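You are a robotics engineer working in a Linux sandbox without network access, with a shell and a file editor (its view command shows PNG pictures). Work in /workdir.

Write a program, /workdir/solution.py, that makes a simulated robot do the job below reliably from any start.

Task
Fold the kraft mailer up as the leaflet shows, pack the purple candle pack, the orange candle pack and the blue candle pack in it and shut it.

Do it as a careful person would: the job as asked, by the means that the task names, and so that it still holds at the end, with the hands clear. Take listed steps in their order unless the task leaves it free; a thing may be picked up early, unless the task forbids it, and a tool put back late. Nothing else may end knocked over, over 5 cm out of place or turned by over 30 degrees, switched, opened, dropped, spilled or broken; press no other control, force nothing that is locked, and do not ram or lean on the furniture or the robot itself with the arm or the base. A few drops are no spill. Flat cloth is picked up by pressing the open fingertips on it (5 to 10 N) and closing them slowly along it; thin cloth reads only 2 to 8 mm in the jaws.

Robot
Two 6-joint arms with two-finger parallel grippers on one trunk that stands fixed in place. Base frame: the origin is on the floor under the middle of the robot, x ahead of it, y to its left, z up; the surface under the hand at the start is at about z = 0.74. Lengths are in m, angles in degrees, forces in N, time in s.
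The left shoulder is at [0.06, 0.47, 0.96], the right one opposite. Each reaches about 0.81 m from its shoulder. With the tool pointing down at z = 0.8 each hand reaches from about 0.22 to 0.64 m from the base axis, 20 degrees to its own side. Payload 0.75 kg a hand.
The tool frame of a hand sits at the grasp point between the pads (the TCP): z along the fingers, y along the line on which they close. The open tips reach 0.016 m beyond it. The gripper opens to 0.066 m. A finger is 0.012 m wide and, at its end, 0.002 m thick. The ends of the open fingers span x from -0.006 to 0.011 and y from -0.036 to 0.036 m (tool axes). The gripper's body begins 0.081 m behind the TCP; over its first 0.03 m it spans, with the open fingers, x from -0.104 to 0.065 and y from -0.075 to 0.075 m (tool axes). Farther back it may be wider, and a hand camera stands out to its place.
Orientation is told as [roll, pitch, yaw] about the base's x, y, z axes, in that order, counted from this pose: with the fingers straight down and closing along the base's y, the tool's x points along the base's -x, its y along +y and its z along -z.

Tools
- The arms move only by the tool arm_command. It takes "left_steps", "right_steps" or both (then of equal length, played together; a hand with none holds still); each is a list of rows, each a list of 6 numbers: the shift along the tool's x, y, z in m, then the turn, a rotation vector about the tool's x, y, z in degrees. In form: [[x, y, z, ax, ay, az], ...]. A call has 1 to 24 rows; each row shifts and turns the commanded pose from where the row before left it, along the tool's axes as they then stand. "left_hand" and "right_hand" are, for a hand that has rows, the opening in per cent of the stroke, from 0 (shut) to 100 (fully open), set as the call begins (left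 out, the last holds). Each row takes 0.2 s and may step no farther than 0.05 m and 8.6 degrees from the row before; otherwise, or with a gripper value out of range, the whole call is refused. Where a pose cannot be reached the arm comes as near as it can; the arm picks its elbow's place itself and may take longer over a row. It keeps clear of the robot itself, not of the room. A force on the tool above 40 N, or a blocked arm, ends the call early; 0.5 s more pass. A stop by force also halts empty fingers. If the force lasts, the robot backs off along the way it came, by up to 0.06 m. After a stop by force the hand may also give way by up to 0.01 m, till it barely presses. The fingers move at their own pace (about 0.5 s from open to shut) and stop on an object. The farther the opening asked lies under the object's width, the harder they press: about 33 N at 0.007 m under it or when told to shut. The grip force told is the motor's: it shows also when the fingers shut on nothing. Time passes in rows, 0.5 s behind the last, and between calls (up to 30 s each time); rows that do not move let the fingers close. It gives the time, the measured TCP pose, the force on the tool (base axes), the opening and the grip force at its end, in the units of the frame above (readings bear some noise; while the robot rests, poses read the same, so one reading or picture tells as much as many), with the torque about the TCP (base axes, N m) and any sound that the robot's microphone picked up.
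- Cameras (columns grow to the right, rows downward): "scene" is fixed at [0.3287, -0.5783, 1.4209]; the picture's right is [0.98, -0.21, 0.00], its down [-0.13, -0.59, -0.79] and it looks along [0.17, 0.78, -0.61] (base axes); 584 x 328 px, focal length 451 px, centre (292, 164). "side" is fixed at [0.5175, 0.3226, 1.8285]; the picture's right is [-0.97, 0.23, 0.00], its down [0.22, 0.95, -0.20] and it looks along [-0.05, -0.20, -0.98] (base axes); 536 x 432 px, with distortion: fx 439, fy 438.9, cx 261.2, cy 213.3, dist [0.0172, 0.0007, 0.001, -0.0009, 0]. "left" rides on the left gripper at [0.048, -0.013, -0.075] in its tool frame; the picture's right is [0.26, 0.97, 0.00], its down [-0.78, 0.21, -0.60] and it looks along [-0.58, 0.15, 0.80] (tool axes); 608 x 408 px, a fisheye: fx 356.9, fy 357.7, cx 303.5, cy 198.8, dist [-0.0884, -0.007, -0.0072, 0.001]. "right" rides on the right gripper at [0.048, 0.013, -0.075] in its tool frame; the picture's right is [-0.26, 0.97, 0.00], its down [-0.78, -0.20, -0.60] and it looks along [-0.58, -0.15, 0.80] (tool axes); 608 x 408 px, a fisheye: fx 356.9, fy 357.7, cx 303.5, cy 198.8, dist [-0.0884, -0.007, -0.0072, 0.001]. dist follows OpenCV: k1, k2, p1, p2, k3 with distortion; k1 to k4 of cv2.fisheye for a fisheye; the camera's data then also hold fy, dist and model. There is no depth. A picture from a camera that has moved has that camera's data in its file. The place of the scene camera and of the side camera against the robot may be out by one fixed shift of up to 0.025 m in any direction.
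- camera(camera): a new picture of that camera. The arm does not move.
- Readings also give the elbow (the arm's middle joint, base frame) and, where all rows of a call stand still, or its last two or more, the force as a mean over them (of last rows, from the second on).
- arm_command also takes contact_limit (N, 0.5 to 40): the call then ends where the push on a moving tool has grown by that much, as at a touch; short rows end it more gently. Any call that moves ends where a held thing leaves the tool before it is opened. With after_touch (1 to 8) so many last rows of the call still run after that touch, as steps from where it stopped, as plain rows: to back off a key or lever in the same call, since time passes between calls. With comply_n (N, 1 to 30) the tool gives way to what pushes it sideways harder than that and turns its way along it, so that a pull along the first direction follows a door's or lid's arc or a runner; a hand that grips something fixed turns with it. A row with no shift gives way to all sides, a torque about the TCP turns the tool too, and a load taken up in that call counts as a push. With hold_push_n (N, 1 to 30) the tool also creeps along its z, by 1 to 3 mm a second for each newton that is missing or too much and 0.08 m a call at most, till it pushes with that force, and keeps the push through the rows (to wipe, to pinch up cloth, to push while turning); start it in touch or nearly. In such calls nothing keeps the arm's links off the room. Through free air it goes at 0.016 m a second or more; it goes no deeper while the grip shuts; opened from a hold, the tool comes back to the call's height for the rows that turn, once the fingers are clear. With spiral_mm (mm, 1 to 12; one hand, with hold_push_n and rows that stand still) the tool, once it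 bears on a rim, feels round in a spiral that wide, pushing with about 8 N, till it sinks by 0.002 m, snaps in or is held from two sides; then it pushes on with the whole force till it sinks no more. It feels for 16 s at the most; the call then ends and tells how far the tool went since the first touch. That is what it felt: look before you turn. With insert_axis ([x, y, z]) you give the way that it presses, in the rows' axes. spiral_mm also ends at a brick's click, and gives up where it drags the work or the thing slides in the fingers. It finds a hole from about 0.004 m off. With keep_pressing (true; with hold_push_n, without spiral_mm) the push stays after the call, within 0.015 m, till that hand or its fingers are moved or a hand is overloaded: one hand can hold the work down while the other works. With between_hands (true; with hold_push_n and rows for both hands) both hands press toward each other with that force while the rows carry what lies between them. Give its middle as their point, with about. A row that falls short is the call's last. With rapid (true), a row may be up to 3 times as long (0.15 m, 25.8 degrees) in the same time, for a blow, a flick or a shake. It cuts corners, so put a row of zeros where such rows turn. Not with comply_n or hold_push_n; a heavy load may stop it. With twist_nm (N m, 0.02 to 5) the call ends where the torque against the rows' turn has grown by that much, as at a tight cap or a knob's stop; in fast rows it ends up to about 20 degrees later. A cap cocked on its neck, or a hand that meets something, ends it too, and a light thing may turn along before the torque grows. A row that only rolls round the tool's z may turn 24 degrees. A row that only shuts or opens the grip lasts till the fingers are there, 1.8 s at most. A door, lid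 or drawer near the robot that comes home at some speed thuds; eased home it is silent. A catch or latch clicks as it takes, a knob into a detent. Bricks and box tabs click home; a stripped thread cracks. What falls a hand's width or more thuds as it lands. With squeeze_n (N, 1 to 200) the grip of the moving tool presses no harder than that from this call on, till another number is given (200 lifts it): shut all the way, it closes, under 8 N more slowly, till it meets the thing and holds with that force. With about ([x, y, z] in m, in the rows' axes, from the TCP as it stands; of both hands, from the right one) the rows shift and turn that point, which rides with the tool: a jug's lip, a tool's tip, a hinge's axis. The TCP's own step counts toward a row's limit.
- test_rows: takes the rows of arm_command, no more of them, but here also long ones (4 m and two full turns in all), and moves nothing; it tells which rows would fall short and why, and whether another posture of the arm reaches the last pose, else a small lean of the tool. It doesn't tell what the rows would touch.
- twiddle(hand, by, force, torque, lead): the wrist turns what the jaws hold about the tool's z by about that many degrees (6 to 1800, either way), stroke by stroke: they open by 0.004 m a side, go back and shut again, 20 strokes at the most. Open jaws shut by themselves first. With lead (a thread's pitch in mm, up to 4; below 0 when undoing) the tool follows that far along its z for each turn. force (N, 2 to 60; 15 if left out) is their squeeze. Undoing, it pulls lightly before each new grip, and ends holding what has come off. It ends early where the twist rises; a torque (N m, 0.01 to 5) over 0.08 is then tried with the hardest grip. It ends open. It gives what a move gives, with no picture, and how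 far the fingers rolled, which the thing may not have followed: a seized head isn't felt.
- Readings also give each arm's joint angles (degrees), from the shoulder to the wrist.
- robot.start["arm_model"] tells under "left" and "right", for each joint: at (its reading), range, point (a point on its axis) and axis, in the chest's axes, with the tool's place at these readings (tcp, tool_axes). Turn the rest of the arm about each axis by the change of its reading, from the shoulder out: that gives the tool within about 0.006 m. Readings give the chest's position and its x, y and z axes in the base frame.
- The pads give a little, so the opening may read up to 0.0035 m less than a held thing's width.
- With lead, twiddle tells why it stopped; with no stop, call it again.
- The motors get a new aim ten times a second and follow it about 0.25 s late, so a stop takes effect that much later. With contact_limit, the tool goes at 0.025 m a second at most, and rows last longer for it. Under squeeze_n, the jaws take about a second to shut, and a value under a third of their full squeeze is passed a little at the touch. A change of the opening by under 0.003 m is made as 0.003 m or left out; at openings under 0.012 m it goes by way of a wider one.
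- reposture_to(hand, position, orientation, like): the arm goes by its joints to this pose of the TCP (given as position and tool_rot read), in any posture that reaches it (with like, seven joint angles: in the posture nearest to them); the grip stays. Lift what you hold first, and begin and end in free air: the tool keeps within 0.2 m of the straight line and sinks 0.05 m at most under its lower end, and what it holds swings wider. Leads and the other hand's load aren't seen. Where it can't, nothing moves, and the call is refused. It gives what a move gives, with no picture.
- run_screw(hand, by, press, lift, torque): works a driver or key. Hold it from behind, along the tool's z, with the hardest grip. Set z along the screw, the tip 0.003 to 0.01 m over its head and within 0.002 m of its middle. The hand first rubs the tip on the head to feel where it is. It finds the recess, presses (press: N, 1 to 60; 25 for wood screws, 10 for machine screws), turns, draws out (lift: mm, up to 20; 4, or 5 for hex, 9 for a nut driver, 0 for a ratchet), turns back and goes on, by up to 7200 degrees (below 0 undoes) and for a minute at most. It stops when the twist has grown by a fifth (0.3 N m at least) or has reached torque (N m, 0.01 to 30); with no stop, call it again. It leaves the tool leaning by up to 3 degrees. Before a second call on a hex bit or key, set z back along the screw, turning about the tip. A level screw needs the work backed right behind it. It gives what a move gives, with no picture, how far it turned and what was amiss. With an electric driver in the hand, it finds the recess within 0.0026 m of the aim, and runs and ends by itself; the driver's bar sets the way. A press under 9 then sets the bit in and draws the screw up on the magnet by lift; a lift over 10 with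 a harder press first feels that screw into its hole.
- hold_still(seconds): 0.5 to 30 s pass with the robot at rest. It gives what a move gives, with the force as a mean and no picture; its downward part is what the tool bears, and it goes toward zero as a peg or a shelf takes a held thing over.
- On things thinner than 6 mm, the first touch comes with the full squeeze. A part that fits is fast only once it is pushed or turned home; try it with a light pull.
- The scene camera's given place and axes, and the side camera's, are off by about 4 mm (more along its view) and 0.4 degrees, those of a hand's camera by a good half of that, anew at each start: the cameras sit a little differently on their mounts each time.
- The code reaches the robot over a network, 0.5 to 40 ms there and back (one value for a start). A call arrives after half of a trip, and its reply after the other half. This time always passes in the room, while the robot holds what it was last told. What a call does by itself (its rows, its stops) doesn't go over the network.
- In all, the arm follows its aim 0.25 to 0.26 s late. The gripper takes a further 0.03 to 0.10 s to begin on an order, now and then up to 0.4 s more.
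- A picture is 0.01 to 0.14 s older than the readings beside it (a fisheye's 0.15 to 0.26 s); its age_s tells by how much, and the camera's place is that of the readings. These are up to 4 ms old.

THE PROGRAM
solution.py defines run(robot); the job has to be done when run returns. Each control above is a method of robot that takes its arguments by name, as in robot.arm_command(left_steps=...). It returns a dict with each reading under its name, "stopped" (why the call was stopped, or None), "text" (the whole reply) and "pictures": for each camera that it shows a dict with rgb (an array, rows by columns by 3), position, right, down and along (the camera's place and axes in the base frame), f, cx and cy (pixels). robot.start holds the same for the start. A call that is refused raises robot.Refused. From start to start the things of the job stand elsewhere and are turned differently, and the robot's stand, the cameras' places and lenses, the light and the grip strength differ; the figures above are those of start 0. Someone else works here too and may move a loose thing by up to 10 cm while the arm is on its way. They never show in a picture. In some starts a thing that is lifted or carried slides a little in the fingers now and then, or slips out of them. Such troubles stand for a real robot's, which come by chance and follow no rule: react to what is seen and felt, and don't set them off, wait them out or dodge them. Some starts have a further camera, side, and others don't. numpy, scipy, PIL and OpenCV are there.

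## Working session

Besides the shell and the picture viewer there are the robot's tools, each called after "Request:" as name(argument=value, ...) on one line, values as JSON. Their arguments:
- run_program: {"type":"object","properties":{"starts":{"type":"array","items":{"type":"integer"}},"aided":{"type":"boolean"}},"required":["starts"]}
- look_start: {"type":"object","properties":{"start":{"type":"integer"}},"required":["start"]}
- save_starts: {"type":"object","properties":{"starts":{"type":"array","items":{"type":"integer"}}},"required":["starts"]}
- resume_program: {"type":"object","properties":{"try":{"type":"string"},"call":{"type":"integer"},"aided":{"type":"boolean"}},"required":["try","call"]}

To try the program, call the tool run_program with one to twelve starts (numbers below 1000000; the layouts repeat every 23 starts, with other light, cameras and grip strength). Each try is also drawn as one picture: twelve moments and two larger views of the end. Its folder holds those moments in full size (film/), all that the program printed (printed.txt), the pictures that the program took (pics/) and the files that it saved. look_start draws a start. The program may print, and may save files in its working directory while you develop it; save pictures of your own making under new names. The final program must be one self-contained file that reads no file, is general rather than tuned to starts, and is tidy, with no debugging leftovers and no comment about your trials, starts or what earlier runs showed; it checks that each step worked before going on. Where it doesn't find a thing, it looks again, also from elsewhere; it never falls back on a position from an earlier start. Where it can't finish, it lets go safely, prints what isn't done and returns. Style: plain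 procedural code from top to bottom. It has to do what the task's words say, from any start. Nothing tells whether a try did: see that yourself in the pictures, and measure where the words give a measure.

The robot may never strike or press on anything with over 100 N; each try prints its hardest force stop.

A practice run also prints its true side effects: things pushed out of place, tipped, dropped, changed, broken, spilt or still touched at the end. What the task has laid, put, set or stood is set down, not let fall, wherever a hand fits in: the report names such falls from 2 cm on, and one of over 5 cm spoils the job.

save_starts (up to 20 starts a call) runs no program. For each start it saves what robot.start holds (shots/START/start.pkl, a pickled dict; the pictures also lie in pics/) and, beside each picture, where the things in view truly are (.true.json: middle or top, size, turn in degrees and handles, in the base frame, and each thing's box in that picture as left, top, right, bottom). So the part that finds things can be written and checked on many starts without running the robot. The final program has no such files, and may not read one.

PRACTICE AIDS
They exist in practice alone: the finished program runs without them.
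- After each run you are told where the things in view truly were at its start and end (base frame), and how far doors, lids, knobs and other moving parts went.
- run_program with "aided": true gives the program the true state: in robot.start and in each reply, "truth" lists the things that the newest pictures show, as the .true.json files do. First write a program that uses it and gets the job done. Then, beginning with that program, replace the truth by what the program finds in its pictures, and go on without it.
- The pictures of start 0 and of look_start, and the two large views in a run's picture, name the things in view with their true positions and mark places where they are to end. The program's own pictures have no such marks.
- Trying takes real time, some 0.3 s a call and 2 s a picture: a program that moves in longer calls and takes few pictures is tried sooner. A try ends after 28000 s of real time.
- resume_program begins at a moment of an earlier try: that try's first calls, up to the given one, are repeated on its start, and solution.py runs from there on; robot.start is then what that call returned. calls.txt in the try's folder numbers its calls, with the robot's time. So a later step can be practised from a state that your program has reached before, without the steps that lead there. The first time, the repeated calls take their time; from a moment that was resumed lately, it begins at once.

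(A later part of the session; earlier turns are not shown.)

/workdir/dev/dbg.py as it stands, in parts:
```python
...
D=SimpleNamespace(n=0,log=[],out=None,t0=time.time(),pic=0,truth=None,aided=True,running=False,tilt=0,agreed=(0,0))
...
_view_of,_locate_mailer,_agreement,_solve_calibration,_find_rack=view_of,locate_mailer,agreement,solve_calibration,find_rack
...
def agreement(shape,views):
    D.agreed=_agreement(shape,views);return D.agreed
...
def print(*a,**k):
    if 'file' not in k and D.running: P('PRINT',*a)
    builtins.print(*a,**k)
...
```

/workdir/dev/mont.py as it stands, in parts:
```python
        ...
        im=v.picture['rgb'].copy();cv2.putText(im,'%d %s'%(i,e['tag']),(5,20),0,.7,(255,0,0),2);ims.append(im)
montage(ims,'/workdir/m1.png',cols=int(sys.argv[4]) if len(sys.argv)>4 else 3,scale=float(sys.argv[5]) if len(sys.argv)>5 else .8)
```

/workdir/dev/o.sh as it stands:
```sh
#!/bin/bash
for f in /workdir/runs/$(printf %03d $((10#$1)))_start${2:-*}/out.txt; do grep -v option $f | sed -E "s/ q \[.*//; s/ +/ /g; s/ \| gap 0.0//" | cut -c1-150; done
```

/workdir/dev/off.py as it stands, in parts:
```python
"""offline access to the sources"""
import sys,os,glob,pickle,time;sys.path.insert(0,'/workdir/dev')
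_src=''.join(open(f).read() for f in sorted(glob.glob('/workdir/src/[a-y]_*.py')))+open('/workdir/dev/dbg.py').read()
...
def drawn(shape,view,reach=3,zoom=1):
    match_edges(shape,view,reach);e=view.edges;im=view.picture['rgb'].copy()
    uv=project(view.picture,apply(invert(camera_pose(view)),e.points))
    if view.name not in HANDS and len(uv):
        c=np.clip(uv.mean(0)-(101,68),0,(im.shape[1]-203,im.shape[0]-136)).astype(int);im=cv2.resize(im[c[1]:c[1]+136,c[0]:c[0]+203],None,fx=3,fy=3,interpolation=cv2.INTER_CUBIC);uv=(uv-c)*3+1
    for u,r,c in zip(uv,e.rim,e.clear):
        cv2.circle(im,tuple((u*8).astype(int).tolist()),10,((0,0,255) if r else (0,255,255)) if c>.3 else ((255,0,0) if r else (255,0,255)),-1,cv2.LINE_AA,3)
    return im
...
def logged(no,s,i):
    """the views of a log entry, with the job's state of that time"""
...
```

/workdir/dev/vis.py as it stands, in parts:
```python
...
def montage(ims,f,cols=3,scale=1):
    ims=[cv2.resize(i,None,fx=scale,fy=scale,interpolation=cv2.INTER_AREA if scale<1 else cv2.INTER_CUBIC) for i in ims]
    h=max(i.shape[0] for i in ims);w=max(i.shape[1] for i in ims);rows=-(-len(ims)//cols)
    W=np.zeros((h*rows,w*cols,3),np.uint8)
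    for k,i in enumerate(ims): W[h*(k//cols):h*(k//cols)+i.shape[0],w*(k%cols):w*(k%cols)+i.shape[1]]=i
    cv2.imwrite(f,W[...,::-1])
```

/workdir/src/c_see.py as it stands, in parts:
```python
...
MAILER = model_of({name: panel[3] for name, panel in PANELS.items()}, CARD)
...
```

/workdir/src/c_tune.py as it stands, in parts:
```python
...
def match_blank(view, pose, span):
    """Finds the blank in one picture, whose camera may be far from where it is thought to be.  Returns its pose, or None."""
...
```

```bash
cd /workdir; dev/o.sh 83 20 | sed -n '/MARK front/,$p' | grep -v " look " | cut -c1-135
```

```text
#287 t374 MARK front
#295 t385 pin r 124 185 8 | err -1 1 2 | F 3 0 26
#310 t402 in l -134 184 3 | err -3 -0 1 | F -11 4 0 | gap 29.4
#311 t406 arc l -119 183 34 | err -14 -1 -8 | F -10 -9 7 | gap 29.4
#312 t407 arc l -107 183 42 | err -16 -1 -4 | F -11 -8 10 | gap 29.6
#324 t424 [22] LOOK (349 233 -104) d(3 1 -0) E(1 -1 1) 670 1.00 Lwi=30 1s
#331 t435 entered l -126 173 24 | err 1 1 2 | F -5 17 -7 | gap 27.9
#341 t447 pin r 168 1 8 | err 0 1 2 | F 7 -4 30
#345 t465 [25] ~swung (388 234 -94) ba=144 li=19 Lbaea=-17 Lwi=-23 Rbaea=-17
#353 t478 [26] LOOK (394 240 -93) d(-1 -1 1) E(1 -1 1) 371 0.92 ba=81/81 li=5/5 Lwi=1/-1 2s
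#353 t478 MARK back
#361 t494 creased l -72 8 35 | err -2 -2 -1 | F 1 4 17
#363 t504 [28] ~held (387 235 -94) ba=150 Lbaea=-33 Rbaea=-33
#370 t514 [29] LOOK (391 241 -92) d(1 -3 1) E(1 -0 1) 351 0.98 ba=91/90 li=5/6 Lbaea=-15 Rbaea=-15/-16 2s
#379 t527 pin r 140 0 8 | err -0 0 3 | F 11 -5 31
#386 t542 creased l 49 -13 33 | err -1 -4 -2 | F -5 -8 18
#388 t551 [32] ~held (387 236 -93) fr=147 Lfrea=-26 Rfrea=-24
#395 t563 [33] LOOK (393 243 -92) d(-1 1 -0) E(2 0 1) 370 0.94 fr=87/87 Lfrea=-12 Rfrea=-11/-10 2s
#395 t563 MARK walls
#402 t580 ear l -70 50 25 | err -4 6 6 | F -6 2 -0
#404 t588 [35] ~held (387 236 -93) ba=71 Lbaea=164
#411 t597 [36] LOOK (394 242 -92) d(2 1 -0) E(2 -1 1) 371 0.93 ba=71/71 Lbaea=98 2s
#419 t612 nudge l -80 53 50 | err -0 -0 1 | F -0 14 -5
#420 t612 [38] ~nudged (387 236 -93) ba=91
#427 t623 [39] LOOK (393 242 -92) d(3 -2 0) E(2 -1 1) 372 0.94 ba=90/90 Lbaea=95 1s
#435 t638 ear l -70 -56 41 | err -0 -2 1 | F 1 -2 -4 | gap 6.3
#436 t638 [41] ~held (393 236 -95) fr=93
#443 t645 [42] LOOK (400 242 -95) d(-0 7 -2) E(1 -1 1) 372 0.93 fr=86/87 Lfrea=2 2s
#449 t656 !! arm_command stopped in row 15 (right hand): the force on the tool passed its limit at 43 N (the readings are from after th
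#449 t660 PRINT Trouble with folding in a front ear: the arm was stopped: stopped in row 15 (right hand): the force on the tool passed 
#461 t674 [44] LOOK (407 239 -98) d(2 10 -3) E(1 0 1) 556 0.96 fr=86/87 Lfrea=70/70 2s
#469 t686 pin r 83 1 9 | err -2 1 3 | F -2 2 24
#477 t702 ear l -70 -55 42 | err -0 -2 2 | F -3 -2 1 | gap 7.8
#478 t702 [47] ~held (402 232 -99) fr=82 Lfrea=172
#485 t710 [48] LOOK (408 238 -98) d(-1 2 0) E(2 -1 1) 292 0.97 fr=87/87 Lfrea=98 2s
#485 t710 MARK ears
#497 t726 clamp r 48 -55 48 | err -0 1 1 | F 9 -3 30 | gap 2.3
#513 t755 over l -77 -33 62 | err -2 -2 -0 | F 0 -5 8 | gap 56.5
#514 t755 [51] ~over (405 231 -99) ba=86 Lfrea=101 Lou=91 Lto=96 Lin=13
#516 t759 over l -68 -28 44 | err 0 -2 -1 | F -1 6 -1 | gap 42.0
#517 t759 [52] ~over (405 231 -99) ba=87 Lou=90 Lto=98 Lin=33
#521 t765 [53] ~straddled (405 231 -99) ba=87 Lou=90 Lto=99 Lin=59
#523 t769 shut l -104 -14 25 | err -1 -0 -1 | F -0 4 -9 | gap 12.6
#524 t769 [54] ~shut (404 232 -98) ba=86 Lfrea=90 Lbaea=90 Lou=90 Lto=69 Lin=111
#527 t771 !! arm_command None ['heard: click, click']
#527 t774 dragged l -102 -16 17 | err -2 -2 1 | F 2 -0 17 | gap 9.2
#528 t774 [55] ~dragged (404 233 -98) ba=86 Lfrea=90 Lbaea=90 Lou=90 Lto=80 Lin=100
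#542 t793 pressed l -73 -10 63 | err 2 -1 -2 | F 0 1 16
#548 t801 [57] LOOK (408 240 -96) d(1 -2 1) E(-1 0 2) 229 0.91 Lou=89 Lto=94 Lin=90 2s
#548 t801 MARK side
#563 t824 carrying l -101 -18 40 | err -1 -2 0 | F -1 -5 1 | gap 8.4
#575 t842 MARK turned
#585 t855 clamp r 30 -54 44 | err 1 0 1 | F -5 -3 26 | gap 1.9
#593 t870 ear l -78 37 19 | err -12 -8 0 | F -5 -9 -0
#595 t878 [62] ~held (378 161 84) Lfrea=-4 Lbaea=148 Rin=86
#602 t887 [63] LOOK (384 167 85) d(0 2 0) E(2 -0 -1) 279 0.77 ba=89/89 Lbaea=109 2s
#610 t905 ear l -69 -52 41 | err 1 1 1 | F 0 -3 -1 | gap 9.2
#611 t905 [65] ~held (378 161 84) Lfrea=172 Lbaea=87 Rin=86
#618 t914 [66] LOOK (385 167 85) d(0 -3 -0) E(2 -1 -1) 273 0.85 fr=91/90 Lfrea=103/99 2s
#618 t914 MARK ears2
#636 t945 over l -75 -19 62 | err -0 2 -1 | F -0 5 6 | gap 56.3
#637 t945 [68] ~over (378 158 84) Lfrea=99 Lbaea=90 Lou=90 Lto=96 Lin=10 Rin=86
#639 t950 over l -70 -14 44 | err -1 2 -0 | F -0 1 -1 | gap 42.0
#640 t950 [69] ~over (378 159 84) Lfrea=94 Lbaea=89 Lou=89 Lto=98 Lin=32 Rin=86
#644 t955 [70] ~straddled (379 159 84) Lfrea=91 Lbaea=89 Lou=89 Lto=98 Lin=60 Rin=86
#646 t958 shut l -103 -9 24 | err 0 -3 -2 | F 6 -11 -11 | gap 12.0
#647 t958 [71] ~shut (378 159 85) Lfrea=90 Lbaea=90 Lou=90 Lto=67 Lin=113 Rin=86
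#650 t960 !! arm_command None ['heard: click, click']
#650 t962 dragged l -101 -6 15 | err -1 -0 -1 | F 2 -5 12 | gap 9.5
#651 t962 [72] ~dragged (378 160 85) Lfrea=90 Lbaea=90 Lou=90 Lto=82 Lin=99 Rin=86
#664 t979 pressed l -74 -8 63 | err 1 0 -1 | F 0 -1 16
#671 t991 [74] LOOK (386 165 86) d(3 0 -0) E(4 -2 -1) 211 0.71 Lou=88 Lto=85 Lin=90 2s
#671 t991 MARK side2
#682 t1015 twisted l -97 42 120 | err -3 -0 1 | F -4 8 2 | gap 8.2
#693 t1035 pinched l -63 48 130 | err -1 -1 3 | F -1 -3 0 | gap 10.7
#700 t1043 [77] LOOK (386 166 86) d(-0 1 0) E(2 -2 -1) 215 0.85 li=6/5 Lwi=93/96 1s
#700 t1043 MARK wing
#714 t1069 carrying l -100 -15 41 | err 0 1 1 | F 0 -2 5 | gap 8.4
#727 t1091 MARK turned2
#738 t1111 carrying l -100 -18 41 | err -0 -2 1 | F 2 -0 5 | gap 8.4
#749 t1123 MARK placed
#758 t1135 [82] rack (380 -95 85) (373 -101 -97) 126 0.99
#765 t1148 gripped r 226 62 63 | err 1 0 1 | F 3 -5 0 | gap 16.0
#767 t1150 lifted r 227 61 132 | err 2 -0 -0 | F 1 -1 -5 | gap 16.0
#775 t1169 [84] ~over (368 108 -89) Rto=93
#777 t1172 stood r -25 -0 54 | err 1 -0 2 | F 7 -1 8 | gap 16.0
#778 t1172 [85] ~stood (368 108 -89) Rto=93
#783 t1179 [86] ~opened (368 109 -89) Rto=93
#786 t1182 [87] ~laid (369 108 -89) Rto=93
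#787 t1182 pack [203.4 -74.2 47. ] yaw -9 tilt 90
#787 t1182 pack [213.4 -11.4 47. ] yaw -9 tilt 90
#787 t1182 pack [-21.3 1.9 11. ] yaw -95 tilt 0
#796 t1194 [88] rack (380 -95 84) (372 -101 -97) 119 1.00
#805 t1217 gripped r 215 -5 63 | err -1 -1 1 | F -3 3 -0 | gap 16.0
#807 t1220 lifted r 217 -6 132 | err 2 -1 -0 | F 0 -1 -6 | gap 16.0
#814 t1233 [90] ~over (369 108 -88) Rto=93
#816 t1236 stood r -24 -1 72 | err 0 -1 2 | F -3 2 7 | gap 16.0
#817 t1236 [91] ~stood (369 108 -88) Rto=93
#822 t1242 [92] ~opened (369 108 -88) Rto=93
#825 t1245 [93] ~laid (370 108 -88) Rto=93
#826 t1245 pack [201.7 -81.6 47. ] yaw -10 tilt 90
#826 t1245 pack [-26.5 0.6 28. ] yaw -96 tilt 0
#826 t1245 pack [-21.5 1.4 11. ] yaw -96 tilt 0
#835 t1258 [94] rack (378 -95 84) (371 -101 -97) 106 1.00
#843 t1277 gripped r 205 -76 63 | err -1 -1 1 | F -5 4 0 | gap 16.0
#845 t1280 lifted r 209 -78 132 | err 3 -3 -0 | F 0 -0 -5 | gap 16.0
#852 t1292 [96] ~over (370 108 -88) Rto=93
#854 t1295 stood r -19 -1 89 | err 0 -1 1 | F -2 0 6 | gap 16.0
#855 t1295 [97] ~stood (370 108 -88) Rto=93
#860 t1301 [98] ~opened (370 108 -88) Rto=93
#863 t1304 [99] ~laid (370 108 -88) Rwi=89 Rto=93
#864 t1304 pack [-26.6 2.9 44. ] yaw -96 tilt 0
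#864 t1304 pack [-26.7 0.9 28. ] yaw -95 tilt 0
#864 t1304 pack [-21.7 0.6 11. ] yaw -95 tilt 0
#870 t1309 MARK packed
#880 t1322 carrying l -101 -17 42 | err -1 -1 2 | F 1 -0 4 | gap 8.4
#891 t1334 MARK placed2
#902 t1349 clamp r 28 -57 54 | err 1 -2 0 | F -5 3 27 | gap 2.5
#913 t1371 twisted l -98 42 120 | err -3 -0 1 | F -4 -3 3 | gap 8.2
#926 t1394 pinched l -63 48 129 | err -1 -1 2 | F -1 -7 3 | gap 10.3
#933 t1402 [106] LOOK (405 158 -93) d(1 0 0) E(2 -2 1) 221 0.91 li=6/5 Lwi=91/97 Rto*=85/93 2s
#933 t1402 MARK wing2
#944 t1430 twisted l -9 37 174 | err 1 -2 4 | F -3 -4 7 | gap 8.4
#945 t1430 !! arm_command stopped in row 3 (left hand): the held thing left the tool; the commanded pose is now the measured one ['stop
#953 t1443 [108] LOOK (405 157 -93) d(5 3 -0) E(2 -2 0) 248 0.94 li=7/8 tu=49 Lwi*=91/97 Rto*=85/93 1s
#953 t1443 MARK tuck
#974 t1473 stage 4 l -31 12 135 | err -1 2 7 | F 2 9 5 | gap 65.9
#975 t1473 [111] ~carried (410 172 -93) li=18 tu=94 Lwi=96
#976 t1475 stage 5 l -31 12 117 | err -1 -2 1 | F 2 9 2 | gap 65.9
#977 t1475 [112] ~carried (410 172 -93) li=25 tu=117 Lwi=96
#978 t1477 stage 6 l -32 10 119 | err -2 -1 -2 | F 1 8 1 | gap 56.3
#979 t1477 [113] ~carried (407 172 -93) li=20 tu=124 Lwi=95
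#980 t1478 stage 7 l -31 5 115 | err -1 1 -0 | F 2 10 1 | gap 56.3
#981 t1478 [114] ~carried (407 172 -93) li=26 tu=124 Lwi=95
#982 t1480 stage 8 l -32 0 110 | err -2 2 2 | F 2 7 3 | gap 56.3
#983 t1480 [115] ~carried (407 172 -93) li=32 tu=124 Lwi=95
#984 t1481 stage 9 l -31 -5 104 | err -1 2 3 | F 1 6 4 | gap 56.5
#985 t1481 [116] ~carried (407 172 -93) li=38 tu=124 Lwi=95
#986 t1482 stage 10 l -31 -8 98 | err -1 2 5 | F 2 7 5 | gap 56.5
#987 t1482 [117] ~carried (407 172 -93) li=44 tu=123 Lwi=95
#988 t1484 stage 11 l -31 -11 92 | err -1 3 7 | F 0 4 8 | gap 56.5
#989 t1484 [118] ~carried (407 172 -93) li=50 tu=123 Lwi=95
#990 t1485 stage 12 l -31 -14 89 | err -1 3 7 | F 0 5 6 | gap 61.3
#991 t1485 [119] ~carried (407 172 -93) li=53 tu=118 Lwi=95
#992 t1486 stage 13 l -31 -18 87 | err -1 4 5 | F 1 5 3 | gap 65.9
#993 t1486 [120] ~carried (405 173 -92) li=56 tu=112 Lwi=95
#994 t1489 stage 14 l -32 -25 91 | err -2 1 0 | F 0 -5 5 | gap 65.9
#995 t1489 [121] ~carried (403 173 -92) li=70 tu=104 Lwi=95
#996 t1490 stage 15 l -32 -30 87 | err -2 3 -0 | F -1 -4 5 | gap 65.9
#997 t1490 [122] ~carried (400 175 -92) li=79 tu=99 Lwi=95
#998 t1491 stage 16 l -33 -33 80 | err -3 5 4 | F 2 8 3 | gap 65.9
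#999 t1491 [123] ~carried (398 175 -92) li=85 tu=94 Lwi=95
#1002 t1494 home l -34 -37 76 | err -4 1 -1 | F -1 2 15 | gap 65.7
#1003 t1494 [124] ~home (395 176 -91) li=91 tu=88 Lwi=95
#1012 t1501 [125] LOOK (398 183 -89) d(-3 -18 3) E(1 1 1) 637 0.97 li=89/91 tu=84 Rto*=85/92 2s
#1012 t1501 real 2216
```

```bash
cd /workdir; echo == 18; dev/o.sh 83 18 | tail -9; echo == 2;  dev/o.sh 83 2 | grep -A3 "swung" | tail -4; echo == 9; dev/o.sh 83 9 | head -24; echo == 14; dev/o.sh 83 14 | sed -n '/MARK front/,/MARK back/p'
```

```text
== 18
#393 t573 nudge l -81 56 52 | err -1 2 2 | F -1 15 0
#394 t573 [32] ~nudged (400 235 -95) ba=93
#402 t581 [33] LOOK (393 242 -94) d(1 1 0) E(-0 1 1) 668 0.94 ba=84/84 Lbaea=97 2s
#408 t589 [34] look (392 244 -94) d(-1 -1 0) E(-2 2 1) 497 0.93 
#410 t593 nudge l -80 56 52 | err -0 2 2 | F 1 15 0
#411 t593 [35] ~nudged (399 235 -95) ba=93
#419 t601 [36] LOOK (393 242 -94) d(1 1 0) E(0 1 1) 660 0.94 ba=84/84 Lbaea=97 2s
#419 t601 FAILED Trouble('righting the back wall did not work') achieve:1789 < fold_side:1885 < do_job:1943 < guarded:2063
#419 t601 real 842
== 2
#329 t447 [19] ~swung (394 231 -94) ba=143 li=19 Lbaea=-16 Lwi=-21 Rbaea=-16
#338 t460 [20] LOOK (397 237 -94) d(-1 1 0) E(-1 1 -0) 755 0.93 ba=81/81 li=5/5 Lwi=0/0 3s
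#338 t460 MARK back
#344 t470 [21] look (396 238 -94) d(-0 -1 -0) E(-2 2 -0) 611 0.96 
== 9
#0 t0 cameras ['scene', 'right', 'left']
#99 t160 [0] calibrated 16 slip 0.5 (381 243 -66) gauge [2.9 1. ] [ 0.5 -0.2 0.1 -0.8 -0.5 0.3] [ 0.5 0.2 -0.6 -1.3 -0.4 -2.2]
#110 t174 [1] rack (355 -94 84) (350 -94 -96) 94 0.85
#110 t174 MARK calibrated
#116 t179 [2] look (381 243 -66) d(-0 0 -0) E(0 0 0) 476 0.83 
#124 t188 [3] look (380 243 -66) d(0 -1 0) E(-0 -0 0) 280 0.67 
#137 t201 [4] look (417 221 -74) d(-10 11 -9) E(1 1 1) 510 0.77 
#143 t209 [5] look (417 234 -76) d(-13 4 -2) E(1 14 -1) 307 0.66 
#151 t216 [6] look (417 221 -74) d(13 -3 2) E(1 1 1) 475 0.75 
#157 t222 [7] look FAILED (417 221 -74) d(0 0 -0) E(1 1 1) 297 0.63 
#157 t222 PRINT Trouble with placing the blank: the mailer is not where it was.
#165 t230 [8] look (417 221 -74) d(0 -0 0) E(1 1 1) 471 0.73 
#171 t236 [9] look FAILED (417 221 -74) d(0 0 -0) E(1 1 1) 243 0.52 
#171 t236 PRINT Trouble with placing the blank: the mailer is not where it was.
#179 t244 [10] look (417 221 -74) d(-0 -0 -0) E(1 1 1) 470 0.74 
#185 t250 [11] look FAILED (417 221 -74) d(0 0 -0) E(1 1 1) 236 0.51 
#185 t250 PRINT Trouble with placing the blank: the mailer is not where it was.
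#193 t257 [12] look (418 221 -74) d(-0 1 -0) E(2 1 1) 490 0.76 
#199 t263 [13] look (420 234 -75) d(-12 6 -1) E(4 14 -0) 336 0.72 
#205 t269 [14] look (417 221 -74) d(12 -6 1) E(1 1 1) 480 0.75 
#211 t275 [15] look (419 232 -75) d(-11 5 -1) E(3 12 -0) 344 0.74 
#217 t281 [16] look (417 221 -74) d(11 -4 1) E(1 1 1) 477 0.75 
#223 t287 [17] look (419 233 -75) d(-11 5 -1) E(3 13 -0) 336 0.73 
#229 t293 [18] look (418 221 -74) d(11 -5 1) E(2 1 1) 488 0.77 
== 14
#283 t405 MARK front
#289 t412 [20] look (353 234 -104) d(1 0 -0) E(0 -1 0) 401 0.77 
#291 t414 !! arm_command stopped in row 6 (right hand): the force on the tool passed its limit at 43 N (the readings are from after the stop); the com
#291 t417 PRINT Trouble with lifting a wing: the arm was stopped: stopped in row 6 (right hand): the force on the tool passed its limit at 43 N (the r
#301 t426 [21] LOOK (353 235 -104) d(-1 -0 0) E(0 -0 0) 570 0.95 Lwi=0 1s
#307 t432 [22] look (352 233 -104) d(1 -0 -0) E(-0 -1 0) 452 0.87 
#309 t435 !! arm_command stopped in row 6 (right hand): the force on the tool passed its limit at 42 N (the readings are from after the stop); the com
#309 t437 PRINT Trouble with lifting a wing: the arm was stopped: stopped in row 6 (right hand): the force on the tool passed its limit at 42 N (the r
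#319 t446 [23] LOOK (353 235 -104) d(-1 0 0) E(0 -0 0) 573 0.95 Lwi=0 1s
#325 t452 [24] look (352 233 -104) d(1 -0 -0) E(-0 -1 0) 456 0.87 
#328 t458 pin r 111 174 27 | err -14 -10 22 | F 4 -3 27
#335 t465 [25] look (350 235 -104) d(-1 -3 -0) E(-3 1 -0) 164 0.93 
#344 t476 in l -121 182 3 | err 10 -2 1 | F -8 -4 0 | gap 29.4
#345 t481 arc l -76 171 11 | err 19 -13 -20 | F -4 -11 4 | gap 27.9
#346 t482 arc l -76 171 11 | err 19 -13 -20 | F -5 -12 4 | gap 27.9
#358 t499 [26] LOOK (346 225 -104) d(11 -1 -0) E(1 -0 -0) 554 0.97 Lwi=10 1s
#358 t499 PRINT Trouble with raising the back wall: lifting a wing did not work.
#366 t505 [27] LOOK (346 225 -104) d(-0 -0 -0) E(1 -0 -0) 567 0.96 ba=0/-0 li=-0 Lwi=10 2s
#372 t512 [28] look (346 225 -104) d(0 -1 -0) E(-0 -0 -0) 478 0.94 
#375 t517 pin r 118 186 23 | err -7 2 18 | F 5 -2 27
#380 t522 [29] look (344 226 -105) d(-1 -1 -0) E(-2 1 -1) 154 0.92 
#387 t532 in l -112 182 3 | err 20 -2 1 | F -5 8 1 | gap 28.5
#388 t535 arc l -103 185 27 | err -8 1 5 | F -9 -11 18 | gap 29.4
#389 t536 arc l -103 185 27 | err -12 1 4 | F -10 -9 17 | gap 29.4
#401 t553 [30] LOOK (337 215 -107) d(13 -4 -2) E(0 -0 0) 541 0.96 Lwi=22 1s
#408 t563 [31] look (336 216 -107) d(-2 -1 -0) E(-0 2 0) 430 0.83 
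#409 t565 entered l -129 171 18 | err 0 -1 2 | F -4 16 -7 | gap 27.9
#417 t574 [32] look (377 257 -98) d(1 -1 0) E(-1 0 0) 333 0.97 
#419 t578 pin r 167 -1 6 | err -1 -1 1 | F 8 -3 25
#423 t596 [33] ~swung (374 253 -97) ba=143 li=20 Lbaea=-16 Lwi=-20 Rbaea=-16
#431 t608 [34] LOOK (375 258 -96) d(-0 -2 1) E(1 -0 1) 283 0.90 ba=81/80 li=6/5 Lwi=-0/-1 2s
#431 t608 MARK back
```

```bash
cd /workdir; cat > dev/see.py <<'E'
"""see.py RUN START 'indices' [cols] [scale]: the fitted model over the pictures"""
import sys;sys.path.insert(0,'/workdir/dev')
from off import *
ims=[]
for i in eval(sys.argv[3]):
    views,e=logged(int(sys.argv[1]),None if sys.argv[2]=='-' else sys.argv[2],i)
    for v in views:
        if 'box2' not in e: im=v.picture['rgb'].copy();t=''
        else:
            sh=SimpleNamespace(model=MAILER,pose=e['box2'],folds=dict(e['folds2']));t='%d %.2f'%_agreement(sh,[v]) if 0 else '%d %.2f'%agreement(sh,[v]);im=drawn(sh,v)
        im=np.ascontiguousarray(im);cv2.putText(im,'%d %s %s'%(i,v.name,t),(5,20),0,.7,(255,0,0),2);ims.append(im)
montage(ims,'/workdir/m1.png',cols=int(sys.argv[4]) if len(sys.argv)>4 else 3,scale=float(sys.argv[5]) if len(sys.argv)>5 else .85)
E
python3 dev/see.py 83 9 "[6,7]"
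```

```text
(no output)
```

View /workdir/m1.png

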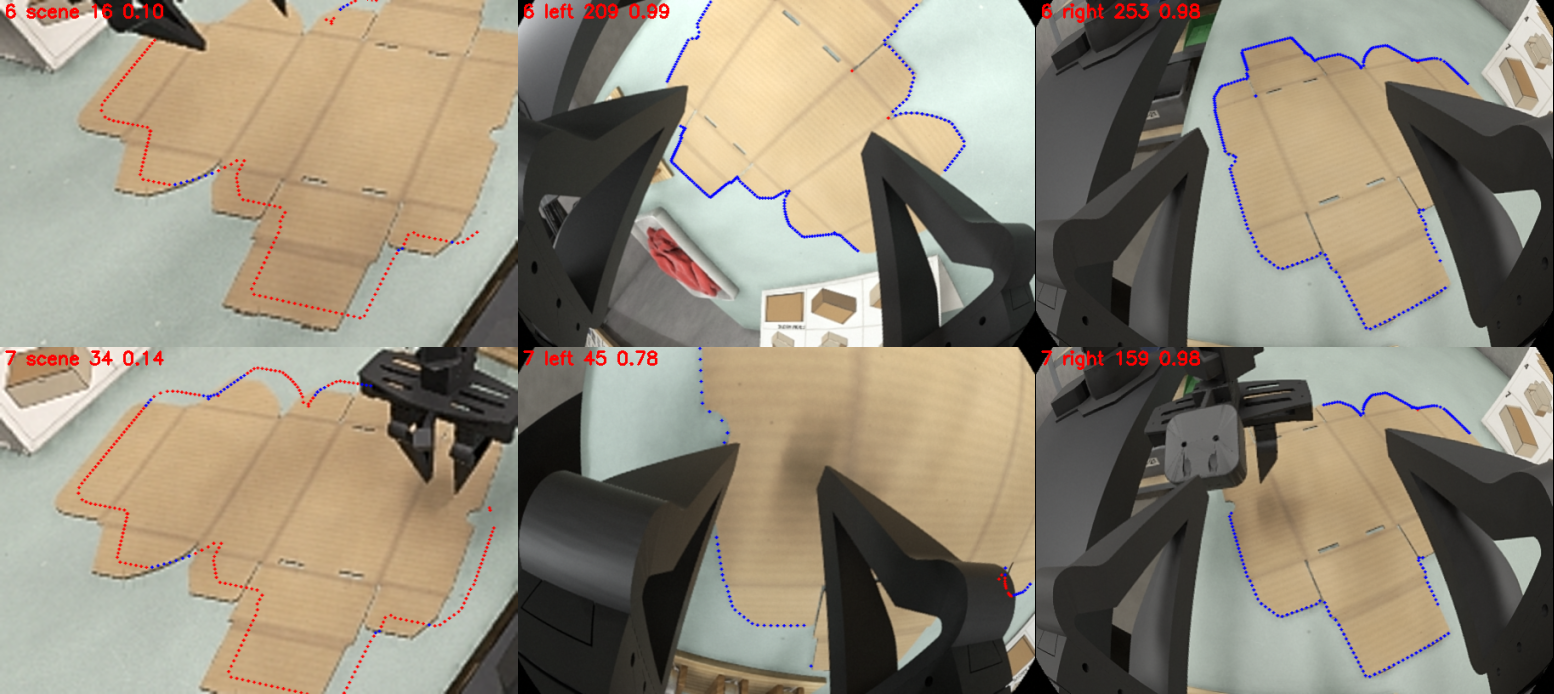

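```bash
cd /workdir; ls runs/083_start9/pics | grep scene.png | head -3; cat > /tmp/t2.py <<'E'
import sys;sys.path.insert(0,'/workdir/dev')
from off import *
import json
f=sorted(glob.glob('/workdir/runs/083_start9/pics/*scene.png'))[1]
views,e=logged(83,9,0);v2,e2=logged(83,9,2)
v=[x for x in v2 if x.name=='scene'][0];rgb=cv2.imread(f)[...,::-1].copy();v.picture['rgb']=rgb
red,green,blue=np.moveaxis(cv2.GaussianBlur(rgb.astype(np.float32),(0,0),0.7)+8,2,0);v.brown=(red-blue)/(red+blue)+(red-green)/(red+green);v.light=np.log(red+green)
print(match_blank(v,e['box'],56),D.agreed)
ims=[rgb]+[x.picture['rgb'] for i in (40,41,42,44) for x in logged(83,20,i)[0] if x.name!='right']
montage(ims,'/workdir/m1.png',3,.85)
E
python3 /tmp/t2.py; dev/o.sh 83 20 | sed -n '/\[39\]/,/\[44\]/p'; grep option runs/083_start20/out.txt | grep -E "^#(42|44|47)"
```

```text
000_scene.png
122_scene.png
128_scene.png
None (np.int64(86), np.float64(1.0))
#427 t623 [39] LOOK (393 242 -92) d(3 -2 0) E(2 -1 1) 372 0.94 ba=90/90 Lbaea=95 1s
#432 t629 [40] look (393 242 -92) d(0 -0 -0) E(2 -1 1) 415 0.94 Lfrea*=-12/-2 
#435 t638 ear l -70 -56 41 | err -0 -2 1 | F 1 -2 -4 | gap 6.3
#436 t638 [41] ~held (393 236 -95) fr=93
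#443 t645 [42] LOOK (400 242 -95) d(-0 7 -2) E(1 -1 1) 372 0.93 fr=86/87 Lfrea=2 2s
#448 t656 [43] look (398 242 -95) d(-0 -2 -0) E(-1 -1 1) 284 0.99 
#449 t656 !! arm_command stopped in row 15 (right hand): the force on the tool passed its limit at 43 N (the readings are from after the stop); the co
#449 t660 PRINT Trouble with folding in a front ear: the arm was stopped: stopped in row 15 (right hand): the force on the tool passed its limit at 43
#461 t674 [44] LOOK (407 239 -98) d(2 10 -3) E(1 0 1) 556 0.96 fr=86/87 Lfrea=70/70 2s
#427 t623   option (12, 225, 1) card 6 arm 6
#427 t623   option (20, 225, 1) card 8 arm -inf
#427 t623   option (20, 225, -1) card 8 arm -inf
#443 t645   option (12, 225, 1) card 6 arm 22
#443 t645   option (20, 225, 1) card 8 arm 14
#443 t645   option (20, 225, -1) card 8 arm 14
```

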